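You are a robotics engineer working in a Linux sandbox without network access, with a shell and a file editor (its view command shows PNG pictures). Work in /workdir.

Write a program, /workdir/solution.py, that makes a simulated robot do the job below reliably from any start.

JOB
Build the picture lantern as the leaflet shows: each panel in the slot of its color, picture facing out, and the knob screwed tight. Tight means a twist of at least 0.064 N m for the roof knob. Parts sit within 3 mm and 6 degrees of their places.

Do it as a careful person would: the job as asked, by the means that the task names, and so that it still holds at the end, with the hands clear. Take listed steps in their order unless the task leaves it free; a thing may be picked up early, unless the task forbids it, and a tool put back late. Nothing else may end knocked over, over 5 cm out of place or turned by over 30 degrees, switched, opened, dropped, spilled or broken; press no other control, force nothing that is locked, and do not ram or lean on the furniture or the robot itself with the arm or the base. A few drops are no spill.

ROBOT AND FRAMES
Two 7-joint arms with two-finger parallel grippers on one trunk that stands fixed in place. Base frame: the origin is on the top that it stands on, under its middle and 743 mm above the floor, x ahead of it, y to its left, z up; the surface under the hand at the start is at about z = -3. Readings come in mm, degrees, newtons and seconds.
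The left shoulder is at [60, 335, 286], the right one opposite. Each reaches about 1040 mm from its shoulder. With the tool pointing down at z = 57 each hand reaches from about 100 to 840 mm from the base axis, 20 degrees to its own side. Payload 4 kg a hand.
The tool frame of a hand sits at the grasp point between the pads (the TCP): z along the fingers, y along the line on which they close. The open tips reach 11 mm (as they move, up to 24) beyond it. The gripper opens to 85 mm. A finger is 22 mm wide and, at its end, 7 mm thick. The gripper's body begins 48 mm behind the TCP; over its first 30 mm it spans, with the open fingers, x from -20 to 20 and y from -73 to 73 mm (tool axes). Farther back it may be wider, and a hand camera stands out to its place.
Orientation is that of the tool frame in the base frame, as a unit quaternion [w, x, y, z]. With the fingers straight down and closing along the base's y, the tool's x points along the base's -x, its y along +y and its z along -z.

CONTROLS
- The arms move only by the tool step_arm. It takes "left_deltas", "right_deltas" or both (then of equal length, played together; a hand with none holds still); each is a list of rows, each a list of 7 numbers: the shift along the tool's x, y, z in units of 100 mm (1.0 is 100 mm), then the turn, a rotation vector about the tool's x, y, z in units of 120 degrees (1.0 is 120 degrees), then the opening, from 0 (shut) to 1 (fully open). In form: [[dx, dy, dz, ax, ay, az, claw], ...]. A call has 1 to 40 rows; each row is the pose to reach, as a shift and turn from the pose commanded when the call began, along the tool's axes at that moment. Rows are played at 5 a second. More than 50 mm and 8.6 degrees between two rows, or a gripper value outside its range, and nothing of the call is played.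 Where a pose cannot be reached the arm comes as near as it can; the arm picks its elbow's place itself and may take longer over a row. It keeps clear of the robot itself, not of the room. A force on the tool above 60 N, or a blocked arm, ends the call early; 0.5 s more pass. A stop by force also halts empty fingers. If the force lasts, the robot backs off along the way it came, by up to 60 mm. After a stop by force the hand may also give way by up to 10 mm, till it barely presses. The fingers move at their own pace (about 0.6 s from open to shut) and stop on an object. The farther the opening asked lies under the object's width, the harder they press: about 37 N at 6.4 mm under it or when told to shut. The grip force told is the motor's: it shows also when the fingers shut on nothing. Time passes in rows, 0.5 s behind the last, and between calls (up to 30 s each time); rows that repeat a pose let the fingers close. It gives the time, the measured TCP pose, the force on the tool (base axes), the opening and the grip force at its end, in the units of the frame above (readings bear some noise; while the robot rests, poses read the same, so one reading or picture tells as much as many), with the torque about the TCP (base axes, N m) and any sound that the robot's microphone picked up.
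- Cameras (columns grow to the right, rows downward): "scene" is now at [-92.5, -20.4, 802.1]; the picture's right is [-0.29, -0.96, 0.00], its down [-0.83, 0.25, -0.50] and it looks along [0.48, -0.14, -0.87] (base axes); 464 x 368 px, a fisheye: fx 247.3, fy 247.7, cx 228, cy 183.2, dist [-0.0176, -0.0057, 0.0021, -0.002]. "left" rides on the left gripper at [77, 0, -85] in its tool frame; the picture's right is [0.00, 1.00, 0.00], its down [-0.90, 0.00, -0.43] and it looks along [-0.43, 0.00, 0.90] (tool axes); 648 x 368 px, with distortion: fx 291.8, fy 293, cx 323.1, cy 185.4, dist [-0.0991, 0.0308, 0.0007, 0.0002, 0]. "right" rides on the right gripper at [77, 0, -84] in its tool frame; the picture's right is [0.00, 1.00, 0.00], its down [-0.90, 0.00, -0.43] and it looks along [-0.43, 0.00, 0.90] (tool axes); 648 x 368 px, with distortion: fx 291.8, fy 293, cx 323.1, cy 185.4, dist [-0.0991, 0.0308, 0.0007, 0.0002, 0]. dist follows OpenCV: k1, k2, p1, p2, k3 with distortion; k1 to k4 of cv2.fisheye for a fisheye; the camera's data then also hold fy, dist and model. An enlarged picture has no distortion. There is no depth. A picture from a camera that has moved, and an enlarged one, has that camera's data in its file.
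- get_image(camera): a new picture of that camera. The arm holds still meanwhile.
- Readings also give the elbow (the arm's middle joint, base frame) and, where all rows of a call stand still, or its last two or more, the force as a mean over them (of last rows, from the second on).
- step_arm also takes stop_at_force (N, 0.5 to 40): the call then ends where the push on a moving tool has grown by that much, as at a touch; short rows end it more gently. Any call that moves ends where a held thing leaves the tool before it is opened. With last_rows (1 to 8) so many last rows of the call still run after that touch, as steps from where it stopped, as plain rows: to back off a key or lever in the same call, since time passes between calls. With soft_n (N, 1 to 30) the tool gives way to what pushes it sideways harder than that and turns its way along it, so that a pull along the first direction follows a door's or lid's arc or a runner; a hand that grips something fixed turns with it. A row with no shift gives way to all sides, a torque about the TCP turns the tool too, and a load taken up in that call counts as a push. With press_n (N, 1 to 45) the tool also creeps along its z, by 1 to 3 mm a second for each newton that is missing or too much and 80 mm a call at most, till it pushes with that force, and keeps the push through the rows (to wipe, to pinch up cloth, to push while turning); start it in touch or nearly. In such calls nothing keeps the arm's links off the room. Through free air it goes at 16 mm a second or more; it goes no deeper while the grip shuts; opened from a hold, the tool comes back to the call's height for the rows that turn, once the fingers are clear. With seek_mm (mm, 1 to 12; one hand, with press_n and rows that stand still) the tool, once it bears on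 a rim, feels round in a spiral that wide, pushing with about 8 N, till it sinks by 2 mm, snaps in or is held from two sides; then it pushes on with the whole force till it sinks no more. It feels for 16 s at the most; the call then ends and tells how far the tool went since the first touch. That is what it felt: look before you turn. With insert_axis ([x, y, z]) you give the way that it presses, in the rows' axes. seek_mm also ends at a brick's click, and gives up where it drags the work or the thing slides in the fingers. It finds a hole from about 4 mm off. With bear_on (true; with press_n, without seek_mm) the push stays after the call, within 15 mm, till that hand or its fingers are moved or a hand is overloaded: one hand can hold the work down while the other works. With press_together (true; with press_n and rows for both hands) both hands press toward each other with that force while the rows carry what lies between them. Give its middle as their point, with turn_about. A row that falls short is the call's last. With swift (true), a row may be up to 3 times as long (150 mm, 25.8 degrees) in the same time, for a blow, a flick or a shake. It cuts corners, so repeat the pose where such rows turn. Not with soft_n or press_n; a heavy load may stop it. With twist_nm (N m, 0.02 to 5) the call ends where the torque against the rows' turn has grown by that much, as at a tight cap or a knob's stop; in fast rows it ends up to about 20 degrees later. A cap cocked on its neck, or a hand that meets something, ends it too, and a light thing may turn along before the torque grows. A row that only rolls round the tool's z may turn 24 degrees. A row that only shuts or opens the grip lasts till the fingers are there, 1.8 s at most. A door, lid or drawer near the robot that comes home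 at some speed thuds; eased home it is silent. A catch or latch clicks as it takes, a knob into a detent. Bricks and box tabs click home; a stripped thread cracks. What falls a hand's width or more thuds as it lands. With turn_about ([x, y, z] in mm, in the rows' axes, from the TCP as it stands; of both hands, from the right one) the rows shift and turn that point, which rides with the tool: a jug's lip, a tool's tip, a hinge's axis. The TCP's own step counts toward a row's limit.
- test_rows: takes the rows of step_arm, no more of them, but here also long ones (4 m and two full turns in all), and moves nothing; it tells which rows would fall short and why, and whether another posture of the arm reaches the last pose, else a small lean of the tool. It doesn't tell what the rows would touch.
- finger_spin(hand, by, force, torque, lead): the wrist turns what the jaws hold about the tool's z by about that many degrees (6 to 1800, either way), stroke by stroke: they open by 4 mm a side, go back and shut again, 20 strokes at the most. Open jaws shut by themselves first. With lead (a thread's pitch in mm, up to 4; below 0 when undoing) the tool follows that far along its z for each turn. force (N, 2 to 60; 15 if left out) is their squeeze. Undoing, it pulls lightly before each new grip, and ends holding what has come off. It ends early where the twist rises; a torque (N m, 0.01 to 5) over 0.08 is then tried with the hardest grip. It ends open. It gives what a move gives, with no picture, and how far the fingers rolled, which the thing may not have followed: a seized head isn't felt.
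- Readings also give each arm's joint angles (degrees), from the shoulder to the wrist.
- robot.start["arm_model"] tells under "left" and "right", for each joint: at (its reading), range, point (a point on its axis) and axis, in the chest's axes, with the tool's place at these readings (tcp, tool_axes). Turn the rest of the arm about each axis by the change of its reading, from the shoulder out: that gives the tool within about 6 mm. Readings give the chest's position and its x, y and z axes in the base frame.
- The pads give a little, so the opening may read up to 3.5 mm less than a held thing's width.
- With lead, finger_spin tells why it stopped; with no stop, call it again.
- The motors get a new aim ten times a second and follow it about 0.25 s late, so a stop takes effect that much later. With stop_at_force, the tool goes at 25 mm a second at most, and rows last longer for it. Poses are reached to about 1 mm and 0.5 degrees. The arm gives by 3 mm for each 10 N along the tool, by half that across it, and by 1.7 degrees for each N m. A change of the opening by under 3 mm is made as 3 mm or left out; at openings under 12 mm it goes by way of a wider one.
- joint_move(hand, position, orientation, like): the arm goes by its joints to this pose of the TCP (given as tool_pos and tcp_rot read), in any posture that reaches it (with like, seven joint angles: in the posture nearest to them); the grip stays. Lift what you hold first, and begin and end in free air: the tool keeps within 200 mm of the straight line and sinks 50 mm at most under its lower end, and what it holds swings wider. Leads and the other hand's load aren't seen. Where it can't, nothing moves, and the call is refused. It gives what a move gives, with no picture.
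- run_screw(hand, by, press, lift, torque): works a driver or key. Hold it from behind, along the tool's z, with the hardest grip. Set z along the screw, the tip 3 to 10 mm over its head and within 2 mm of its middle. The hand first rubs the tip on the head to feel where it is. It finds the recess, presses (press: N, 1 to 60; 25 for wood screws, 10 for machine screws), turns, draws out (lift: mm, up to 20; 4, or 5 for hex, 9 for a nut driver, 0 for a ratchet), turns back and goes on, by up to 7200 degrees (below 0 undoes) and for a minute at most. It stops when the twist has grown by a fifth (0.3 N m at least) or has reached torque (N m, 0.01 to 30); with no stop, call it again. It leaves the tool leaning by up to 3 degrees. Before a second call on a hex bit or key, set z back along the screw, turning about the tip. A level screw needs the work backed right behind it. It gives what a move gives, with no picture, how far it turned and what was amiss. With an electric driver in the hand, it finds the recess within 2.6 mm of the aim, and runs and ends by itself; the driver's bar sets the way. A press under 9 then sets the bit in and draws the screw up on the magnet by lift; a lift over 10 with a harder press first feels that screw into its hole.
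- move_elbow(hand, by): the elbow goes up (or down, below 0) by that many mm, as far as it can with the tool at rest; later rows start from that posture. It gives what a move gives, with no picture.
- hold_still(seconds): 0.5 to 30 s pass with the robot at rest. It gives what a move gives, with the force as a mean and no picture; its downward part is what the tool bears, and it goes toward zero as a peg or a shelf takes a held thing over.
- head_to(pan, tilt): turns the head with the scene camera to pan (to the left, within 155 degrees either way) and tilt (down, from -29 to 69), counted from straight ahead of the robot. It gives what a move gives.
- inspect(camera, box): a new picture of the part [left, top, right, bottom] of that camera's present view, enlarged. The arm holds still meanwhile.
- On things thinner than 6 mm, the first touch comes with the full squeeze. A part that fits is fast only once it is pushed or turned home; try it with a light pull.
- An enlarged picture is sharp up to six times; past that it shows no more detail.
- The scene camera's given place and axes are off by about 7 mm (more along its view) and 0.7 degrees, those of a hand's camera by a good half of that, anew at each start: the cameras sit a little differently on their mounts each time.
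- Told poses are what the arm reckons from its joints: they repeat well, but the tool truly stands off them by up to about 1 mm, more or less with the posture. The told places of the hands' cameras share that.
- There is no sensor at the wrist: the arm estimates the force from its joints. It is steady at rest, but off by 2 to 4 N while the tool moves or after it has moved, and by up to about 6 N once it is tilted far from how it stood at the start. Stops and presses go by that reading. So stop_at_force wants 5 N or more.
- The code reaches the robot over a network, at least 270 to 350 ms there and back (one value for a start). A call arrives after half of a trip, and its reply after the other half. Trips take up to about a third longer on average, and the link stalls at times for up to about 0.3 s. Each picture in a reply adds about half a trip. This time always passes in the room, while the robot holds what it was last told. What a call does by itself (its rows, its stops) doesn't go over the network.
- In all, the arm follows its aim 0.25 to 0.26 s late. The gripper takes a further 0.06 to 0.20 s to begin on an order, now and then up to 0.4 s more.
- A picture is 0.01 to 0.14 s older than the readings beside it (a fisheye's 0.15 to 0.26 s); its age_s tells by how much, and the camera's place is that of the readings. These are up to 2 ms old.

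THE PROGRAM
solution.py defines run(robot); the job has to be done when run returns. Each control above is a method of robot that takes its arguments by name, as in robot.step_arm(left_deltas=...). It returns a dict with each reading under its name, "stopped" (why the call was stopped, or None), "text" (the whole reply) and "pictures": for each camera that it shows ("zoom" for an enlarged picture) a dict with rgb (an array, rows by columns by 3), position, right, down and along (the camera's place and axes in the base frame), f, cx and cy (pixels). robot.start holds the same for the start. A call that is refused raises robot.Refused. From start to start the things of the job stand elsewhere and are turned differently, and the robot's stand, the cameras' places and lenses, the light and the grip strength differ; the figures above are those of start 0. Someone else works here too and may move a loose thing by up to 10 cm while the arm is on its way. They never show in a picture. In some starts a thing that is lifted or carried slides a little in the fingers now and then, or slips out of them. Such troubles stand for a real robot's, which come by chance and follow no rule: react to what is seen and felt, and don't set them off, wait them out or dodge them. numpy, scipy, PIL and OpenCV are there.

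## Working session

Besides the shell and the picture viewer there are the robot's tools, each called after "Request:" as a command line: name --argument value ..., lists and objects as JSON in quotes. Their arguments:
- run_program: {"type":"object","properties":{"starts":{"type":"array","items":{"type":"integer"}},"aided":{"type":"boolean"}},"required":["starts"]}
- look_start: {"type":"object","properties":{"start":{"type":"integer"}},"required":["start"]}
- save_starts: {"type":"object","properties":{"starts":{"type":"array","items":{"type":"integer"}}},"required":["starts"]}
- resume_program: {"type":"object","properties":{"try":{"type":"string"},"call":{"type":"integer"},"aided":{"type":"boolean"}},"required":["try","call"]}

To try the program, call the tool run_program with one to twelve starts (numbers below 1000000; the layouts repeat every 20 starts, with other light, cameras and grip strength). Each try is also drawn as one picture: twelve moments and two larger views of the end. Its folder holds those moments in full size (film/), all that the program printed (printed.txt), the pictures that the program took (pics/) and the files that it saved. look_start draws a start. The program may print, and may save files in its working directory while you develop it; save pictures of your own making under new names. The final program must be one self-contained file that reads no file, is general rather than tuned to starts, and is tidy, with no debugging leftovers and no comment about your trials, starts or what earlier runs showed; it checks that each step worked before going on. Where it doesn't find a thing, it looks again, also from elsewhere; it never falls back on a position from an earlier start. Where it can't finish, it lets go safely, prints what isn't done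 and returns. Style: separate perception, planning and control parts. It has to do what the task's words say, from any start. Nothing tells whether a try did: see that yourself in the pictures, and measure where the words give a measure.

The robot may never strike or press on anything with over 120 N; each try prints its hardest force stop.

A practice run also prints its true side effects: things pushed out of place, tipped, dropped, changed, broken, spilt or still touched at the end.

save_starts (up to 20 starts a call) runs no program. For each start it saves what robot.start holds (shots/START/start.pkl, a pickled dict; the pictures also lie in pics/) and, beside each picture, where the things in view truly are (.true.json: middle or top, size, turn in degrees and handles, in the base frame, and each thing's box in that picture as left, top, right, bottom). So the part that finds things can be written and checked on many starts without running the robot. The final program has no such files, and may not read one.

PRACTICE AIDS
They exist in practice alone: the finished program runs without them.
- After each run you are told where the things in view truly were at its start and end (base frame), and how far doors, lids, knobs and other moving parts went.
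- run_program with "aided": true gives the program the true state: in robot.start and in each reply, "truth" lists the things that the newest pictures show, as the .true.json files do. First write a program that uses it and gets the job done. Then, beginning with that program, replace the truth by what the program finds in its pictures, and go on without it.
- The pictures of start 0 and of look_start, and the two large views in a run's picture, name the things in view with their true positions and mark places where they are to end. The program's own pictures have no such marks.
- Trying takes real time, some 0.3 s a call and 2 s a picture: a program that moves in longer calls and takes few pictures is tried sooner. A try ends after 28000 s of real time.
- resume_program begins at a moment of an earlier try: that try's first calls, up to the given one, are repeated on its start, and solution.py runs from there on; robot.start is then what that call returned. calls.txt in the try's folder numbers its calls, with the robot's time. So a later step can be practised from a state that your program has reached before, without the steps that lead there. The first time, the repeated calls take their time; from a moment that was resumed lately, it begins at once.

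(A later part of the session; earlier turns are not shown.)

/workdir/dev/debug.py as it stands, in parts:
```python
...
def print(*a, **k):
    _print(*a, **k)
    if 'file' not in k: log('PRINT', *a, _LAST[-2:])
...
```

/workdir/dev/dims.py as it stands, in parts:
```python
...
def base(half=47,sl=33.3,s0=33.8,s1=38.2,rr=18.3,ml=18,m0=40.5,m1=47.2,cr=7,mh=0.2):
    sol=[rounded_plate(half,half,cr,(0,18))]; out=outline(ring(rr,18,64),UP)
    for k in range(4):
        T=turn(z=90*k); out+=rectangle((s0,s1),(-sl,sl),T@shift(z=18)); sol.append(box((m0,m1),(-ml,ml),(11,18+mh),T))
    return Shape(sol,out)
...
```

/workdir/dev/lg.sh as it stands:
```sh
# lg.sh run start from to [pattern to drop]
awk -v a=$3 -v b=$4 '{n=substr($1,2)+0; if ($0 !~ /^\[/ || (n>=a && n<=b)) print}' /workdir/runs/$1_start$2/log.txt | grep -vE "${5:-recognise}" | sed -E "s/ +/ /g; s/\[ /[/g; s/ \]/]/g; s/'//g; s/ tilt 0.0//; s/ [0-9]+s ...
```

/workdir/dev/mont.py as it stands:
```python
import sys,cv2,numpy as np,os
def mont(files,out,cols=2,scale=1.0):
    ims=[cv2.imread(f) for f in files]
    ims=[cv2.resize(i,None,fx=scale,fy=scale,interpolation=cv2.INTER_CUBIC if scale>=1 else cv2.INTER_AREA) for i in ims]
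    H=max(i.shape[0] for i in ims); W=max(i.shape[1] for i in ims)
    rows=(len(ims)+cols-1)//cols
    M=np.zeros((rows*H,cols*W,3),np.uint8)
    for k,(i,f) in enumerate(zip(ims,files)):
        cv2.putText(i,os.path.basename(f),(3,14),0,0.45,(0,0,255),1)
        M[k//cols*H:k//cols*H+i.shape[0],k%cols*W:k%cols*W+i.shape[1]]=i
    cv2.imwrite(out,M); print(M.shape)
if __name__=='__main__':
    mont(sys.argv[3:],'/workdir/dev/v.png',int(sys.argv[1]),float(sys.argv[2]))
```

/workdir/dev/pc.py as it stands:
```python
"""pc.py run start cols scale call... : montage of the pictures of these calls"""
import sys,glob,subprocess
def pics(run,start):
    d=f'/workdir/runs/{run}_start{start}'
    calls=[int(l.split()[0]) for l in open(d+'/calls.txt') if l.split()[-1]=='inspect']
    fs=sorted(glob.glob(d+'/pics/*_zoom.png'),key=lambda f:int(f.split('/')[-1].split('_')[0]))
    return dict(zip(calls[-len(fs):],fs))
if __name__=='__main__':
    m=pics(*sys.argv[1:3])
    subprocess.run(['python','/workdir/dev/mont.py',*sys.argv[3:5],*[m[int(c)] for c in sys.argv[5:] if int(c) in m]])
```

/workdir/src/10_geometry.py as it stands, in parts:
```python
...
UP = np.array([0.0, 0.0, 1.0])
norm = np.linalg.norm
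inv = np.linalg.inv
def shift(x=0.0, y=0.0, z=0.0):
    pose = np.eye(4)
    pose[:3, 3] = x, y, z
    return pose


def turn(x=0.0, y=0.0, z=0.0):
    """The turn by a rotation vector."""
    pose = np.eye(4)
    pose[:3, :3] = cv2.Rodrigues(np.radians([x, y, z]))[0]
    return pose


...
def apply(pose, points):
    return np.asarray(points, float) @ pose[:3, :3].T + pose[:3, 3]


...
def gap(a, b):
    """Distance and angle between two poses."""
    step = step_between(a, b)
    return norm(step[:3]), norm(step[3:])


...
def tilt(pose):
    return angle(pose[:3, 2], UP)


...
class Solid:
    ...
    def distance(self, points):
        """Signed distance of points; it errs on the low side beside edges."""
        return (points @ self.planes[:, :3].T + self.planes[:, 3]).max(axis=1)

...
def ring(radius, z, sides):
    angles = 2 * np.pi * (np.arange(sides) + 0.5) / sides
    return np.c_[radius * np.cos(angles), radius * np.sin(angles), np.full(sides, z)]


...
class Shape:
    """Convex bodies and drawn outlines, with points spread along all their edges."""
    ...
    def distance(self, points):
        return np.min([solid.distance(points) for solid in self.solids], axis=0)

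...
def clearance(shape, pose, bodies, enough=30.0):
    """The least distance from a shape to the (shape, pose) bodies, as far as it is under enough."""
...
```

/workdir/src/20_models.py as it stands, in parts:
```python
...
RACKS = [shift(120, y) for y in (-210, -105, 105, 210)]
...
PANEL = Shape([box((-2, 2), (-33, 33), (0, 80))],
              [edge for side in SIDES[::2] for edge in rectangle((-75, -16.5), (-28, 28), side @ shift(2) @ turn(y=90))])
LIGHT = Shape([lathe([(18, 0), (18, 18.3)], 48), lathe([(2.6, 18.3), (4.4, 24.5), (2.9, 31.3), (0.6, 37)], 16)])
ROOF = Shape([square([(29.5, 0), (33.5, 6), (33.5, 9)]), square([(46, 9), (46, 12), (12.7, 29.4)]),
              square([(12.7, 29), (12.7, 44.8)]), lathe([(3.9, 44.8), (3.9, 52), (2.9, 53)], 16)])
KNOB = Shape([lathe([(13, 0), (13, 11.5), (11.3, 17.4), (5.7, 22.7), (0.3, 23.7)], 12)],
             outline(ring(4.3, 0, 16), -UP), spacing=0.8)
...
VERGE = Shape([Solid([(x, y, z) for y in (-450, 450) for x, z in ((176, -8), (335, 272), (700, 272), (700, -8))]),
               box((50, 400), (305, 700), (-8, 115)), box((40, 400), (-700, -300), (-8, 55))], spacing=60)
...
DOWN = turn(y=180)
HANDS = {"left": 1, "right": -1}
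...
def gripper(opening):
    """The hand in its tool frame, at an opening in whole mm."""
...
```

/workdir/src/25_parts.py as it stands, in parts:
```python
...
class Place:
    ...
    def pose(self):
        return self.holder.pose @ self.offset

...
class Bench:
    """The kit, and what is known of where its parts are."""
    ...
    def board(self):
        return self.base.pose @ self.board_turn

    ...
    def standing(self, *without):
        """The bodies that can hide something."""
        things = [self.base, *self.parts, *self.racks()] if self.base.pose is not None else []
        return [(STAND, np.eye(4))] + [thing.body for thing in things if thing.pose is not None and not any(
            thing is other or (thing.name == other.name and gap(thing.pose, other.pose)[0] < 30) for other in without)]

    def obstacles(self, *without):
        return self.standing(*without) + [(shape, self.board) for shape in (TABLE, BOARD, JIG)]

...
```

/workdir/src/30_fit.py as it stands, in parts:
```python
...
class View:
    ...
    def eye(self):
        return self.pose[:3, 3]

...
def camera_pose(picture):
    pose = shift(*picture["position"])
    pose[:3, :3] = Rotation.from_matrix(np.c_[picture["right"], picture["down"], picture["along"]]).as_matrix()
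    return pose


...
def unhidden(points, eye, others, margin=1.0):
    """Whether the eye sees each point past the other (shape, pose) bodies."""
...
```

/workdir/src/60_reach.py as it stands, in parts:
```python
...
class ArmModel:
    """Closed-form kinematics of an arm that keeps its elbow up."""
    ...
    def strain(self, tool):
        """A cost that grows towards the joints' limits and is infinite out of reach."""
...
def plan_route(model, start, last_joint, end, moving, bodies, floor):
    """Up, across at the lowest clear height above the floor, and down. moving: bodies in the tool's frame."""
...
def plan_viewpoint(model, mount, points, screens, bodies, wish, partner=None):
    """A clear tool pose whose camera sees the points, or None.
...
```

View /workdir/dev/v.png

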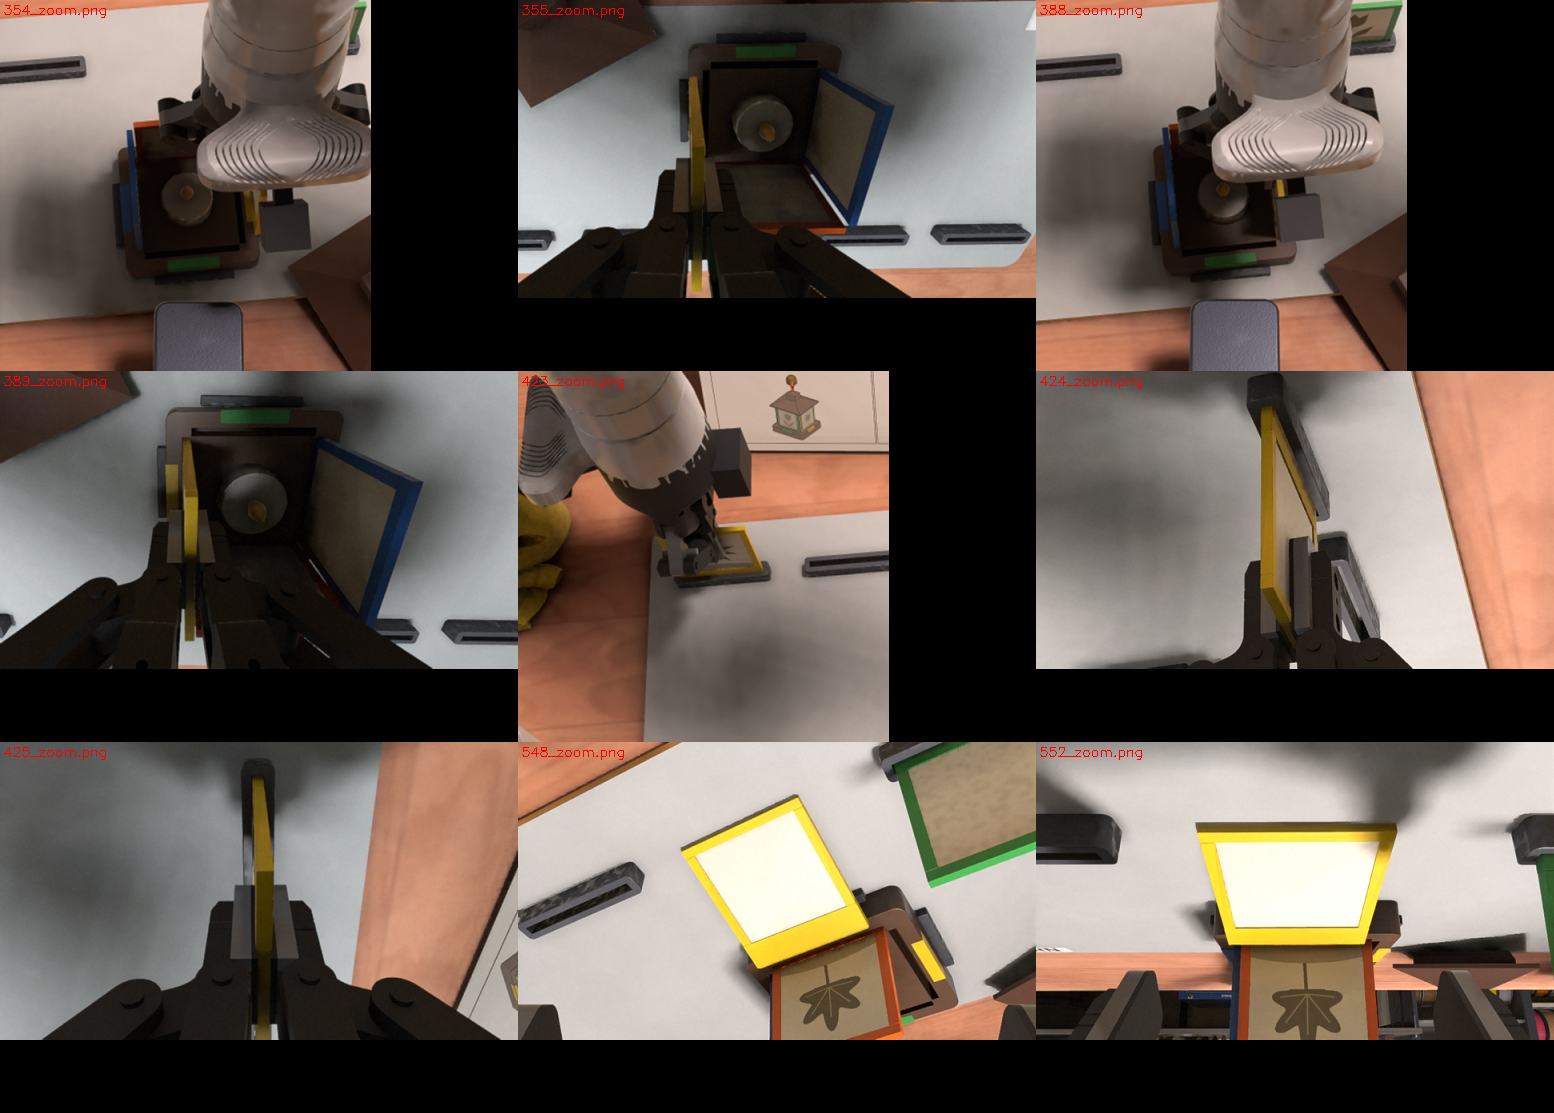

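```bash
cd /workdir; sh dev/lg.sh 019 2 196 272 "recognise|travel.*(464|465)"; echo; sh dev/lg.sh 019 3 190 204; python dev/pc.py 019 2 3 0.8 218 220 236 238 263 265 267 269 271
```

```text
[196] travel left [466. 156. 222.] lean 17 [19 35 -15 78 13 85 14]
[197] picture_side -0.138
[197] examine yellow panel [390. 244.2 8.4] yaw -176.9 tilt 2.9 0.92/1.00 | vs truth [-0.1 0.2 1.4] tilt 3
[197] plan left final True w 4 26 pitch 0 leans 3 0 to base [284.2 -8.4 11.7] yaw -86.9
[198] travel left [384. 244. 134.] lean 3 [-3 19 -22 124 14 37 57]
[199] confirm [390. 244. 8.5] yaw -177.1 tilt 3.3 0.99/0.82 | vs truth [-0.4 -0.1 1.5] tilt 3
[201] opening -6 4.0 [386.4 243.4 78.5] [1.3, 0.3, 0.7]
[202] guide 1 short [0.34 0.09 -0.04 -0. -0. 0.] F [0.4 0.2 0.1] w 4.0
[203] STOP step_arm stopped in row 9 (left hand): the held thing left the tool
[203] SOUND heard: thud
[203] PRINT Trying again: the yellow panel slipped out of the fingers. [0.92/1.00, 0.99/0.82]
[215] === transfer yellow panel
[217] travel left [445. 374. 196.] lean 17 [-11 24 8 100 -17 68 -42]
[219] travel left [459. 163. 196.] lean 17 [17 34 -20 84 19 79 20]
[220] picture_side -0.263
[220] examine yellow panel [404.7 225.1 20.3] yaw 3.4 tilt 89.5 0.89/0.98 | vs truth [0.1 -0.1 0.7] tilt 89
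[220] plan left final False w 66 85 pitch 45 leans 47 45 to rack [413.6 -175.6 7.7] yaw -176.8
[221] travel left [415. 302. 76.] lean 47 [-48 54 -34 106 -15 54 109]
[222] confirm [404.4 225.6 20.1] yaw 2.6 tilt 89.2 0.99/0.94 | vs truth [-0.1 0.4 0.6] tilt 89
[224] opening 56 66.0 [406.8 264.4 38.3] [1.0, 1.0, 0.7]
[225] guide 1 short [0.46 -0.04 -0.38 0.04 0.07 -0.07] F [0.2 -0.3 -2.7] w 66.0
[227] STOP step_arm stopped in row 4 (left hand): the held thing left the tool
[227] SOUND heard: thud
[227] PRINT Trying again: the yellow panel slipped out of the fingers. [0.89/0.98, 0.99/0.94]
[233] === transfer yellow panel
[235] travel left [468. 293. 298.] lean 17 [0 25 2 79 -9 91 -29]
[237] travel left [413. 123. 298.] lean 17 [23 26 -22 78 16 92 23]
[246] travel left [439. 369. 190.] lean 17 [-11 22 10 105 -21 63 -51]
[248] travel left [450. 140. 190.] lean 17 [20 34 -22 88 23 76 28]
[249] picture_side -0.254
[249] examine yellow panel [439. 216.7 11.] yaw 3.7 tilt 84.6 0.85/1.00 | vs truth [-1.1 0.1 0.8] tilt 84
[249] plan left final False w 66 85 pitch 60 leans 28 60 to rack [413.6 -175.6 7.7] yaw -176.8
[250] travel left [425. 290. 83.] lean 28 [-38 40 -31 116 -14 38 84]
[251] confirm [438.9 217. 11.] yaw 3.6 tilt 84.5 0.98/0.98 | vs truth [-1.1 0.4 0.8] tilt 84
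[253] opening 56 66.0 [423.8 265. 35.7] [1.1, 1.0, 0.7]
[254] guide 1 short [-0.61 -0.21 -0.05 0.03 0.15 -0.03] F [-0.1 -0.4 -0.7] w 66.0
[256] STOP step_arm stopped in row 14 (left hand): the held thing left the tool
[256] SOUND heard: thud
[256] PRINT Trying again: the yellow panel slipped out of the fingers. [0.85/1.00, 0.98/0.98]
[260] === transfer yellow panel
[268] travel left [455. 189. 198.] lean 17 [20 17 15 112 -26 47 -100]
[270] travel left [428. -16. 198.] lean 17 [37 38 -28 80 33 76 53]
[271] picture_side 0.3
[271] examine yellow panel [473.8 45.8 17.9] yaw 152.1 tilt 87.3 0.86/0.97 | vs truth [0.2 -0.5 -0.2] tilt 88
[271] PRINT Trying again: no hand can get at the yellow panel. [0.85/0.98, 0.86/0.97]

[190] travel left [441. 180. 236.] lean 17 [18 29 -16 86 15 82 22]
[191] picture_side 0.121
[191] examine yellow panel [393.9 286.9 1.2] yaw 172.8 tilt 3.1 0.91/0.97 | vs truth [-0.3 0.2 0.1] tilt 3
[191] plan left final True w 4 26 pitch 0 leans 3 0 to base [246.4 56.6 3.5] yaw -96.9
[192] travel left [387. 288. 127.] lean 3 [-13 19 -25 125 15 35 74]
[193] confirm [394.8 286.5 1.3] yaw 172.9 tilt 3.4 0.98/0.82 | vs truth [0.4 -0.3 0.2] tilt 3
[196] opening -6 4.0 [390.4 287.6 72.4] [-1.0, -0.1, 0.1]
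[197] guide 1 short [0.27 0.51 0.18 -0.09 0.08 -0.] F [0.7 -0.5 -0.8] w 4.0
[199] PRINT Trying again: the left hand fell short. [0.91/0.97, 0.98/0.82]
[200] guide 1 short [-1.48 0.98 -7.29 0.33 0.25 0.57] F [-0.2 -0.6 0.1] w 4.0
[202] PRINT Lowering the yellow panel where it is: the left hand fell short. [0.91/0.97, 0.98/0.82]
[203] STOP step_arm stopped in row 10 (left hand): touch
[204] opening 15 14.8 [343.9 -136. 71.7] [-1.3, 0.3, 0.5]
(1113, 1554, 3)
```

View /workdir/dev/v.png

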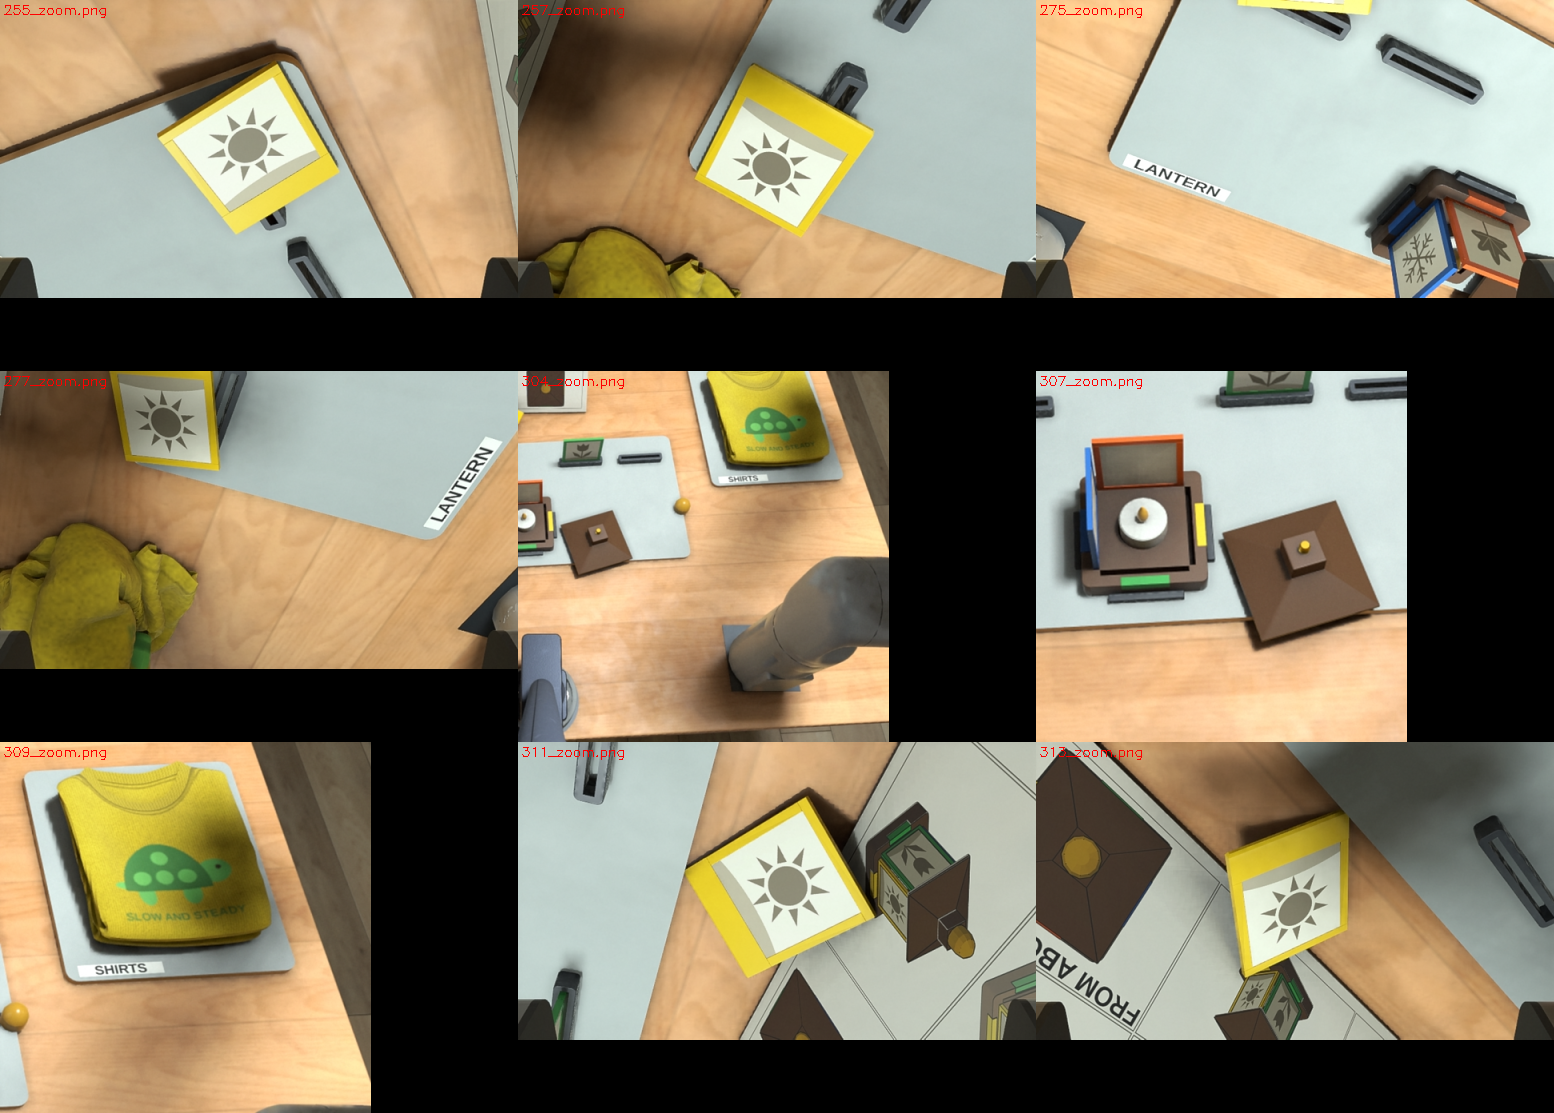

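```bash
cd /workdir; sh dev/lg.sh 019 8 231 275 "recognise|travel.*(464|465)"; echo ...; sh dev/lg.sh 019 8 300 345 "recognise|travel.*(464|465)"; echo ...;  sh dev/lg.sh 019 8 362 380 "recognise|travel.*(464|465)"; cat > solution.py <<'E'
def run(robot):
    print(robot.start['text'][:1500])
E
```

```text
[233] travel left [381. 165. 221.] lean 17 [28 23 -9 97 11 75 23]
[234] picture_side 0.125
[234] examine yellow panel [307.5 256.4 8.9] yaw -178.0 tilt 2.9 0.89/0.96 | vs truth [-1.6 0.2 1.8] tilt 3
[234] plan right final True w 4 26 pitch 0 leans 3 0 to base [195.3 6.2 11.2] yaw -88.7
[237] travel right [301. 256. 134.] lean 3 [68 52 -1 58 4 70 22]
[238] confirm [308.2 256.4 8.8] yaw -178.3 tilt 3.4 0.95/0.63 | vs truth [-1.1 0.2 1.8] tilt 3
[240] opening -6 3.9 [303.8 255.8 79.7] [0.8, 0.7, 0.9]
[241] guide 1 short [0.06 -0.51 0.85 -0.08 -0.08 -0.08] F [0.6 0.6 -1.1] w 3.9
[242] travel right [196. -4. 118.] lean 0 [50 24 -23 119 15 39 99]
[244] measure yellow panel [10.35 -1.17 33.99 0.62 -0.05 -1.24] [0.51/0.62, 0.78/0.65] base [195.9 42.5 7.5] yaw 1.4 
[245] guide 2 short [-0. 0.16 -0.2 0.04 -0.03 0.01] F [0.2 -1. 0.] w 3.9
[247] measure yellow panel [-0.09 -2.55 -12.22 0.94 0.31 0.13] [0.60/0.58, 0.77/0.68] base [195.8 42.8 5.5] yaw 1.6 
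[248] guide 1 short [0.3 -0. 0.28 -0. 0. -0.] F [-0.6 0.4 -1.3] w 3.9
[250] measure yellow panel [-1.35 3.44 19.9 7.43 0.97 2.47] [0.68/0.68, 0.78/0.72] base [196.1 42.8 3.8] yaw 1.5 
[251] guide 2 short [-0.16 0.3 -0.2 0.01 0.15 0.] F [0.8 -0.1 1.] w 3.9
[253] measure yellow panel [0.44 2.21 12.38 1.58 -0.08 -0.89] [0.81/0.40, 0.86/0.72] base [195.9 42.5 4.2] yaw 1.3 
[254] guide 1 short [0.1 -0.2 0.18 -0. 0. 0.] F [0.3 0.6 -1.5] w 3.9
[256] measure yellow panel [0.16 -0.22 14.94 -0.9 0.08 -0.57] [0.82/0.43, 0.84/0.72] base [195.9 42.5 3.9] yaw 1.3 
[257] guide 1 short [-0.1 -0.1 -0.16 0. 0. 0.] F [0.3 0.8 -1.4] w 3.9
[259] measure yellow panel [0.04 3.2 13.02 2.39 0.13 -0.29] [0.79/0.39, 0.83/0.72] base [195.8 42.5 4.4] yaw 1.3 
[260] guide 1 short [0.4 -0.1 0.22 -0. 0. 0.] F [0.2 0.7 -1.2] w 3.9
[262] measure yellow panel [0.32 2.67 12.76 1.8 0.25 -0.8] [0.82/0.41, 0.84/0.73] base [196. 42.6 3.8] yaw 1.4 
[263] guide 1 short [-0. -0.1 -0.13 0. -0. -0.] F [0.8 1.4 -1.4] w 3.9
[265] measure yellow panel [0.37 8.34 10.38 6.69 0.22 -0.7] [0.82/0.41, 0.84/0.75] base [195.9 42.6 3.9] yaw 1.3 
[266] guide 1 short [-0.2 0.2 -0.05 -0. 0. -0.] F [-0.3 1.3 -0.9] w 3.9
[268] measure yellow panel [2.58 7.9 16.74 6.97 0.08 -4.98] [0.80/0.40, 0.82/0.64] base [195.8 42.5 4.3] yaw 1.4 
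[269] guide 2 short [-0.11 -1.08 -0.19 -0.25 0.07 -0.1] F [-0.3 0.3 1.6] w 3.9
[271] measure yellow panel [-1.25 6.21 17.17 4.72 -0.3 2.38] [0.82/0.00, 0.89/0.68] base [195.5 42.7 5.1] yaw 1.4 
[272] guide 2 short [0.55 0.76 -0.06 0.44 -0.32 0.15] F [0.1 1.2 1.9] w 3.9
[274] measure yellow panel [0.18 -1.19 16.68 -1.16 -0.16 0.45] [0.84/0.00, 0.90/0.69] base [195.5 42.6 5.2] yaw 1.4 
[275] guide 2 short [-0.43 -0.26 0.17 -0.33 0.01 0.08] F [0.2 0.1 2.2] w 3.9
...
[301] measure yellow panel [-0.07 2.24 22.9 5.56 0.05 0.] [0.84/0.00, 0.91/0.75] base [195.5 42.6 5.4] yaw 1.4 
[302] guide 2 short [-0.01 0.54 -0.03 0.06 0.11 -0.26] F [-0.1 0.2 2.9] w 3.9
[302] PRINT Trying again: the yellow panel did not go in. [0.84/0.00, 0.91/0.75]
[303] guide 1 short [-0.36 -0.27 0.1 0. 0. 0.] F [0.6 1. -1.3] w 3.9
[305] travel right [311. 231. 143.] lean 27 [54 38 -7 93 -22 29 51]
[306] travel left [392. 431. 218.] lean 27 [-12 28 26 97 -23 84 -19]
[309] PRINT Lowering the yellow panel where it is: the yellow panel is not where it should be. [0.58/0.00, 0.43/0.39]
[310] STOP step_arm stopped in row 11 (right hand): touch
[311] opening 15 14.8 [311.1 231.1 100.6] [0.3, 2.5, 0.9]
[326] === transfer yellow panel
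[328] travel left [391. 348. 231.] lean 17 [0 18 17 103 -15 74 -27]
[330] travel left [388. 170. 231.] lean 17 [25 24 -9 94 9 78 15]
[331] picture_side 0.125
[331] examine yellow panel [306.9 269.8 16.4] yaw -178.0 tilt 14.8 0.88/0.83 | vs truth [-1.3 0.7 2.1] tilt 15
[331] plan left final True w 4 26 pitch 0 leans 15 0 to base [196. 6.3 9.4] yaw -88.7
[332] travel left [322. 241. 138.] lean 15 [18 20 -12 121 16 52 47]
[333] confirm [307.1 269.2 16.1] yaw -178.0 tilt 14.8 0.99/0.82 | vs truth [-1.3 0.1 1.7] tilt 15
[336] opening -6 3.9 [315.3 252.7 84.2] [1.0, 0.9, 0.2]
[337] guide 1 short [0.43 -0.49 0.27 -0. -0.16 -0.02] F [0.2 0.6 -2.1] w 3.9
[339] PRINT Trying again: the left hand fell short. [0.88/0.83, 0.99/0.82]
[340] guide 1 short [-4.68 -0.1 -10.67 0. 0.46 -0.23] F [0.4 0.2 -1.4] w 3.9
[342] PRINT Lowering the yellow panel where it is: the left hand fell short. [0.88/0.83, 0.99/0.82]
[343] STOP step_arm stopped in row 2 (left hand): touch
[344] opening 15 14.8 [318.8 -165. 112.6] [1.0, -0.3, -0.2]
...
[362] travel right [398. -281. 199.] lean 17 [19 19 32 111 -26 65 -41]
[365] travel right [377. -63. 199.] lean 17 [45 30 -2 89 10 75 28]
[374] travel right [398. -281. 199.] lean 17 [16 19 27 111 -24 65 -43]
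[376] travel right [377. -63. 199.] lean 17 [43 30 -6 89 12 75 26]
[379] travel left [378. 282. 196.] lean 17 [7 10 17 122 -25 51 -73]
```

Request:
resume_program --try "019_start3" --call 198

```text
start 3: the program ran to its end; ended at 378 s after 0 calls; force stops 0; side effects: lantern sun is still touched; picture: runs/020_start3/film.png
truly, at the start (base frame, mm): tulip panel middle [355.0, -26.0, 41.0], turned -97.0 degrees; sun panel middle [393.0, 287.0, 41.0], turned -97.0 degrees; leaf panel middle [380.0, 183.0, 41.0], turned -97.0 degrees; snowflake panel middle [342.0, -130.0, 41.0], turned -97.0 degrees; battery tea light middle [194.0, 285.0, 17.0], turned -150.0 degrees; lantern roof middle [259.0, -23.0, 27.0], turned -110.0 degrees; roof knob middle [158.0, -144.0, 13.0], turned 176.0 degrees; yellow t-shirt middle [481.0, 505.0, 26.0], its own corners (two of the hem, then the upper outer ends) [[479.0, 439.0, -6.0], [480.0, 488.0, -6.0], [584.0, 527.0, -6.0], [402.0, 460.0, -6.0]], the middle of its top edge [503.0, 581.0, -5.0], 19% lying open; lantern leaflet middle [599.0, 125.0, 126.0], turned -100.0 degrees; lantern board middle [300.0, 87.0, 3.0], turned -97.0 degrees; lantern base middle [250.0, 93.0, 10.0], turned -97.0 degrees; folded yellow t-shirt middle [392.0, -369.0, 32.0], turned -96.0 degrees; folded yellow t-shirt middle [402.0, -378.0, 11.0], turned -98.0 degrees; shirts board middle [390.0, -373.0, -3.0], turned -97.0 degrees
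truly, at the end (base frame, mm): tulip panel middle [354.0, -26.0, 41.0], turned -97.0 degrees; sun panel middle [244.0, 47.0, 59.0], turned -7.0 degrees; leaf panel middle [286.0, 88.0, 45.0], turned 83.0 degrees; snowflake panel middle [255.0, 129.0, 45.0], turned 173.0 degrees; battery tea light middle [250.0, 93.0, 32.0], turned -57.0 degrees; lantern roof middle [258.0, -23.0, 27.0], turned -110.0 degrees; roof knob middle [158.0, -144.0, 13.0], turned 176.0 degrees; lantern base middle [250.0, 93.0, 10.0], turned -97.0 degrees; lantern board middle [300.0, 87.0, 3.0], turned -97.0 degrees; folded yellow t-shirt middle [392.0, -369.0, 32.0], turned -96.0 degrees; folded yellow t-shirt middle [402.0, -378.0, 11.0], turned -98.0 degrees; shirts board middle [390.0, -373.0, -3.0], turned -97.0 degrees; lantern leaflet middle [599.0, 125.0, 126.0], turned -100.0 degrees
time_s: 377.6
left_tool_pos: [244.2, 46.0, 114.3]
left_tcp_rot: [0.002, 0.998, -0.062, -0.001]
left_force: [-0.9, 0.1, 10.6]
left_moment: [0.2, -0.1, 0.19]
left_gripper_width: 4.0
left_grip_force: 33.2
left_joint angles: [41.0, 23.0, -20.1, 122.0, 12.5, 36.9, -62.6]
left_elbow: [186.1, 227.9, 673.9]
right_tool_pos: [411.5, -465.4, 305.5]
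right_tcp_rot: [-0.001, 1.0, 0.0, 0.001]
right_force: [-0.9, 1.6, 1.1]
right_moment: [-0.05, 0.05, 0.09]
right_gripper_width: 14.8
right_grip_force: 0.1
right_joint angles: [-4.1, 10.0, 20.9, 96.2, -3.9, 74.3, 25.7]
right_elbow: [135.2, -340.7, 700.0]
left joints allow a turn about the tool's z of: [300.0, -180.0]
chest position: [-0.1, -0.1, 285.7]
chest axes: [[1.0, 0.0, 0.0001], [0.0, 1.0, 0.0], [-0.0001, 0.0, 1.0]]
head pan, tilt: [0.0, 66.0]
```

```bash
cd /workdir; cat >> dev/dv.py <<'E'
def state(run,s,call):
    st=pickle.load(open(glob.glob(f'/workdir/runs/{run}_start{s}/state_{call}_*.pkl')[0],'rb'))
    b=Bench()
    for p in [b.base]+b.parts: p.pose=st['poses'][p.name]
    models={h:ArmModel(st['start'],h) for h in HANDS}
    tool=shift(*st['start']['left_tool_pos']); tool[:3,:3]=Rotation.from_quat(np.roll(st['start']['left_tcp_rot'],-1)).as_matrix()
    return b,models,inv(tool)@camera_pose(st['start']['pictures']['left'])
E
cat > dev/t1.py <<'E'
exec(open('/workdir/dev/dv.py').read())
b,M,mount=state('019',8,227)
p=b.panels[2]; hold=shift(z=70.6)@turn(z=90)@DOWN
p.pose=shift(z=36)@p.seat.pose@shift(10); tool=p.pose@hold; print(tool[:3,0])
body=(gripper(4),tool); pts=apply(p.seat.pose,ring(12,24,6))
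bodies=[body]+b.obstacles()+b.verge
m=M['left']
for az in range(-180,180,15):
    cam=shift(*pts.mean(0))@turn(z=az-90)@turn(x=128)@shift(z=-380); t=cam@inv(mount)
    if np.isfinite(m.strain(t)): print(az,t[:3,3].round(),round(m.strain(t),2),round(clearance(gripper(85),t,bodies)),unhidden(pts,cam[:3,3],b.standing(p)+[body]).mean().round(2))
t=plan_viewpoint(m,mount,pts,b.standing(p)+[body],bodies,(80,38,380),(tool@mount)[:3,3]); print(t)
plan_route(m,m.parked,25,t,[(gripper(85),np.eye(4))],bodies,187)
E
python dev/t1.py 2>&1 | tail -28; sh dev/lg.sh 019 8 623 650 "recognise|travel.*(464|465)"; sh dev/lg.sh 019 9 355 386 "recognise|travel.*(464|465)"
```

```text
[-1.   -0.02 -0.  ]
-165 [  9. -44. 228.] 0.5 -21 1.0
-150 [ 28. -91. 228.] 0.14 9 1.0
-135 [  59. -131.  228.] 0.02 28 1.0
-120 [  99. -161.  228.] 0.23 -60 1.0
-105 [ 146. -180.  228.] 0.75 -60 1.0
-30 [363. -90. 228.] 0.77 30 1.0
-15 [382. -43. 228.] 0.25 15 1.0
0 [388.   7. 228.] 0.02 10 0.67
15 [382.  57. 228.] 0.02 13 0.17
30 [362. 103. 228.] 0.03 30 0.0
45 [332. 143. 228.] 0.03 30 0.0
60 [292. 174. 228.] 0.04 30 0.33
75 [245. 193. 228.] 0.05 30 0.33
90 [195. 199. 228.] 0.7 23 0.33
[[  0.81  -0.42  -0.41 370.51]
 [ -0.38  -0.91   0.19 -75.05]
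 [ -0.45  -0.    -0.89 227.8 ]
 [  0.     0.     0.     1.  ]]
Traceback (most recent call last):
  File "/workdir/dev/t1.py", line 12, in <module>
    plan_route(m,m.parked,25,t,[(gripper(85),np.eye(4))],bodies,187)
    ~~~~~~~~~~^^^^^^^^^^^^^^^^^^^^^^^^^^^^^^^^^^^^^^^^^^^^^^^^^^^^^^
  File "/workdir/src/60_reach.py", line 84, in plan_route
    raise Trouble("the hand has no clear way")
Trouble: the hand has no clear way
[623] === transfer knob
[625] travel left [308. -234. 185.] lean 17 [61 54 8 44 -20 90 -58]
[627] travel left [98. -171. 185.] lean 17 [72 32 -34 97 40 55 93]
[628] examine knob [197.3 -241. 0.] yaw -10.6 tilt 1.3 0.80/0.92 | vs truth [-0.9 2.1 0.9] tilt 0
[628] PRINT Trying again: no hand can get at the knob. [0.69/0.89, 0.80/0.92]
[633] === transfer roof
[637] travel left [309. 13. 286.] lean 17 [54 24 13 82 -13 89 -24]
[639] travel left [148. -64. 286.] lean 17 [77 25 -11 81 12 89 26]
[640] examine roof [196.7 42.1 83.5] yaw -87.5 tilt 0.3 0.80/0.96 | vs truth [-0.3 1. 1.] tilt 0
[642] measure roof [0.12 -0.64 -0.74 0.21 -0.17 -0.34] [0.59/0.99, 0.77/0.98] base [196.4 42.5 9.6] yaw 2.7 2.0
[645] === transfer knob
[649] travel left [311. -237. 174.] lean 17 [64 56 15 44 -26 91 -56]
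[355] === transfer knob
[359] travel right [338. 244. 198.] lean 16 [70 52 36 53 -44 86 -76]
[362] travel right [253. 197. 198.] lean 16 [87 32 33 91 -34 51 -126]
[363] examine knob [244.9 312.2 7.7] yaw -96.3 tilt 1.0 0.95/0.98 | vs truth [1.1 0. -0.4] tilt 0
[363] PRINT Trying again: no hand can get at the knob. [0.92/1.00, 0.95/0.98]
[366] === transfer roof
[370] travel left [334. 161. 288.] lean 16 [52 16 36 97 -14 87 -15]
[373] travel left [201. 42. 288.] lean 16 [78 14 8 97 6 84 28]
[374] examine roof [218. 158.9 82.9] yaw -94.3 tilt 0.3 0.87/0.97 | vs truth [0.1 0.8 0.4] tilt 0
[376] measure roof [-0.38 0.46 -0.6 0.15 -0.04 -0.08] [0.67/0.99, 0.76/0.96] base [218.1 157.3 9.8] yaw -4.3 72.0
[379] === transfer knob
[383] travel right [340. 246. 192.] lean 16 [64 51 21 53 -33 81 -80]
[385] travel right [255. 199. 192.] lean 16 [88 33 36 91 -37 52 -124]
[386] examine knob [245.2 312.4 7.5] yaw -96.3 tilt 0.9 0.95/0.98 | vs truth [1.3 0.3 -0.6] tilt 0
[386] plan right final True w 25.5 47.5 pitch 0 leans 1 0 to roof [217.8 157.6 129.6] yaw -139.4 tilt 0.2
```

```bash
cd /workdir; cat > dev/drops.py <<'E'
"""Random resting poses of dropped parts (quasi-static), for trying the planner offline."""
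exec(open('/workdir/dev/dv.py').read())
def contacts(shape,pose,bodies):
    out=[]; pts=apply(pose,shape.probes); mid=apply(pose,shape.middle)
    for sh,pl in bodies:
        loc=apply(inv(pl),pts)
        for so in sh.solids:
            if so.distance(apply(inv(pl),[mid]))[0]>shape.radius: continue
            d=loc@so.planes[:,:3].T+so.planes[:,3]; m=d.max(1)
            idx=np.flatnonzero(m<0.3)
            for i in idx[np.argsort(m[idx])][::max(1,len(idx)//8)]: out.append((pts[i],pl[:3,:3]@so.planes[d[i].argmax(),:3],m[i]))
        op=apply(pl,sh.probes); op=op[norm(op-mid,axis=1)<shape.radius]
        if len(op):
            loc=apply(inv(pose),op)
            for so in shape.solids:
                d=loc@so.planes[:,:3].T+so.planes[:,3]; m=d.max(1); idx=np.flatnonzero(m<0.3)
                for i in idx[np.argsort(m[idx])][::max(1,len(idx)//4)]: out.append((op[i],-pose[:3,:3]@so.planes[d[i].argmax(),:3],m[i]))
    return out
COM={id(PANEL):40,id(ROOF):16,id(LIGHT):9.5,id(KNOB):10}
def settle(shape,pose,bodies,mu=0.5):
    while (c:=clearance(shape,pose,bodies))>1: pose=shift(z=-c+0.3)@pose
    I=shape.radius**2/4; last=pose
    for it in range(900):
        com=apply(pose,COM[id(shape)]*UP); cs=contacts(shape,pose,bodies)
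        v=np.array([0,0,-0.6]); w=np.zeros(3); P=np.zeros((len(cs),3))
        R=[np.cross(np.eye(3),p-com) for p,_,_ in cs]
        for _ in range(6):
            for k,(p,n,d) in enumerate(cs):
                u=v-R[k]@w+0.5*d*n; q=P[k]-u/(1+norm(p-com)**2/I)
                qn=max(q@n,0); t=q-(q@n)*n; t*=min(1,mu*qn/(norm(t)+1e-12)); q=qn*n+t
                v=v+q-P[k]; w=w+R[k]@(q-P[k])/I; P[k]=q
        pose=shift(*com+v)@turn(*np.degrees(w))@shift(*-com)@pose
        if it%15==14:
            if max(gap(last,pose))<0.5: break
            last=pose
    return pose
def layout(s):
    T={t['name']:t for t in json.load(open(glob.glob(f'/workdir/shots/{s}/pics/*scene.true.json')[0]))['things']} 
    st=pickle.load(open(f'/workdir/shots/{s}/start.pkl','rb'))
    b=Bench(); t=T['lantern base']; b.base.pose=shift(*t['centre'])@turn(z=t['yaw']+90)@shift(z=-9)
    return b,{h:ArmModel(st,h) for h in HANDS}
def case(seed):
    rng=np.random.default_rng(seed); b,M=layout(seed%20); k=rng.choice([0,1,2,3,4,1,2,3,4,5,6]); part=b.parts[k]
    racks=rng.permutation(RACKS)
    for p in b.parts[:k]: p.pose=p.seat.pose
    for i,p in enumerate(b.panels):
        if i+1>k: p.pose=b.board@racks[i]
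    src=racks[k-1][:3,3] if part.shape is PANEL else np.array([rng.uniform(-80,30),rng.uniform(120,260)*(1 if k==0 else -1),0])
    xy=src*rng.uniform(0,1)**0.6+rng.normal(size=3)*[40,40,0]
    o=turn(y=90*rng.choice([-1,1])) if part.shape is PANEL else turn(y=rng.choice([0,rng.uniform(0,180)]))
    pose=b.board@shift(*xy+190*UP)@turn(*rng.normal(size=2)*8)@turn(z=rng.uniform(0,360))@o@shift(*-part.shape.middle)
    part.pose=settle(part.shape,pose,b.obstacles(part)[1:]+[(Shape(VERGE.solids[:1],spacing=60),b.board@shift(50))])
    return [p.pose for p in b.parts],k
if __name__=='__main__':
    from multiprocessing import Pool
    t=time.time(); C=Pool(2).map(case,range(int(sys.argv[1]))); pickle.dump(C,open('/workdir/dev/drops.pkl','wb')); print(time.time()-t)
    print([(k,round(tilt(P[k]))) for P,k in C[:60]])
E
python - <<'E'
import json,glob
d=json.load(open(glob.glob('/workdir/shots/3/pics/*scene.true.json')[0])); print(type(d), str(d)[:400])
E
```

```text
<class 'dict'> {'time_s': 0.0, 'things': [{'name': 'tulip panel', 'centre': [355.0, -26.0, 41.0], 'size': [66.0, 4.0, 80.0], 'yaw': -97.0, 'tilt': 3, 'foot_top_z': [1.0, 81.0], 'box': [164, 142, 185, 156]}, {'name': 'sun panel', 'centre': [393.0, 287.0, 41.0], 'size': [66.0, 4.0, 80.0], 'yaw': -97.0, 'tilt': 3, 'foot_top_z': [1.0, 81.0], 'box': [83, 167, 107, 180]}, {'name': 'leaf panel', 'centre': [380.0, 183.0
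```

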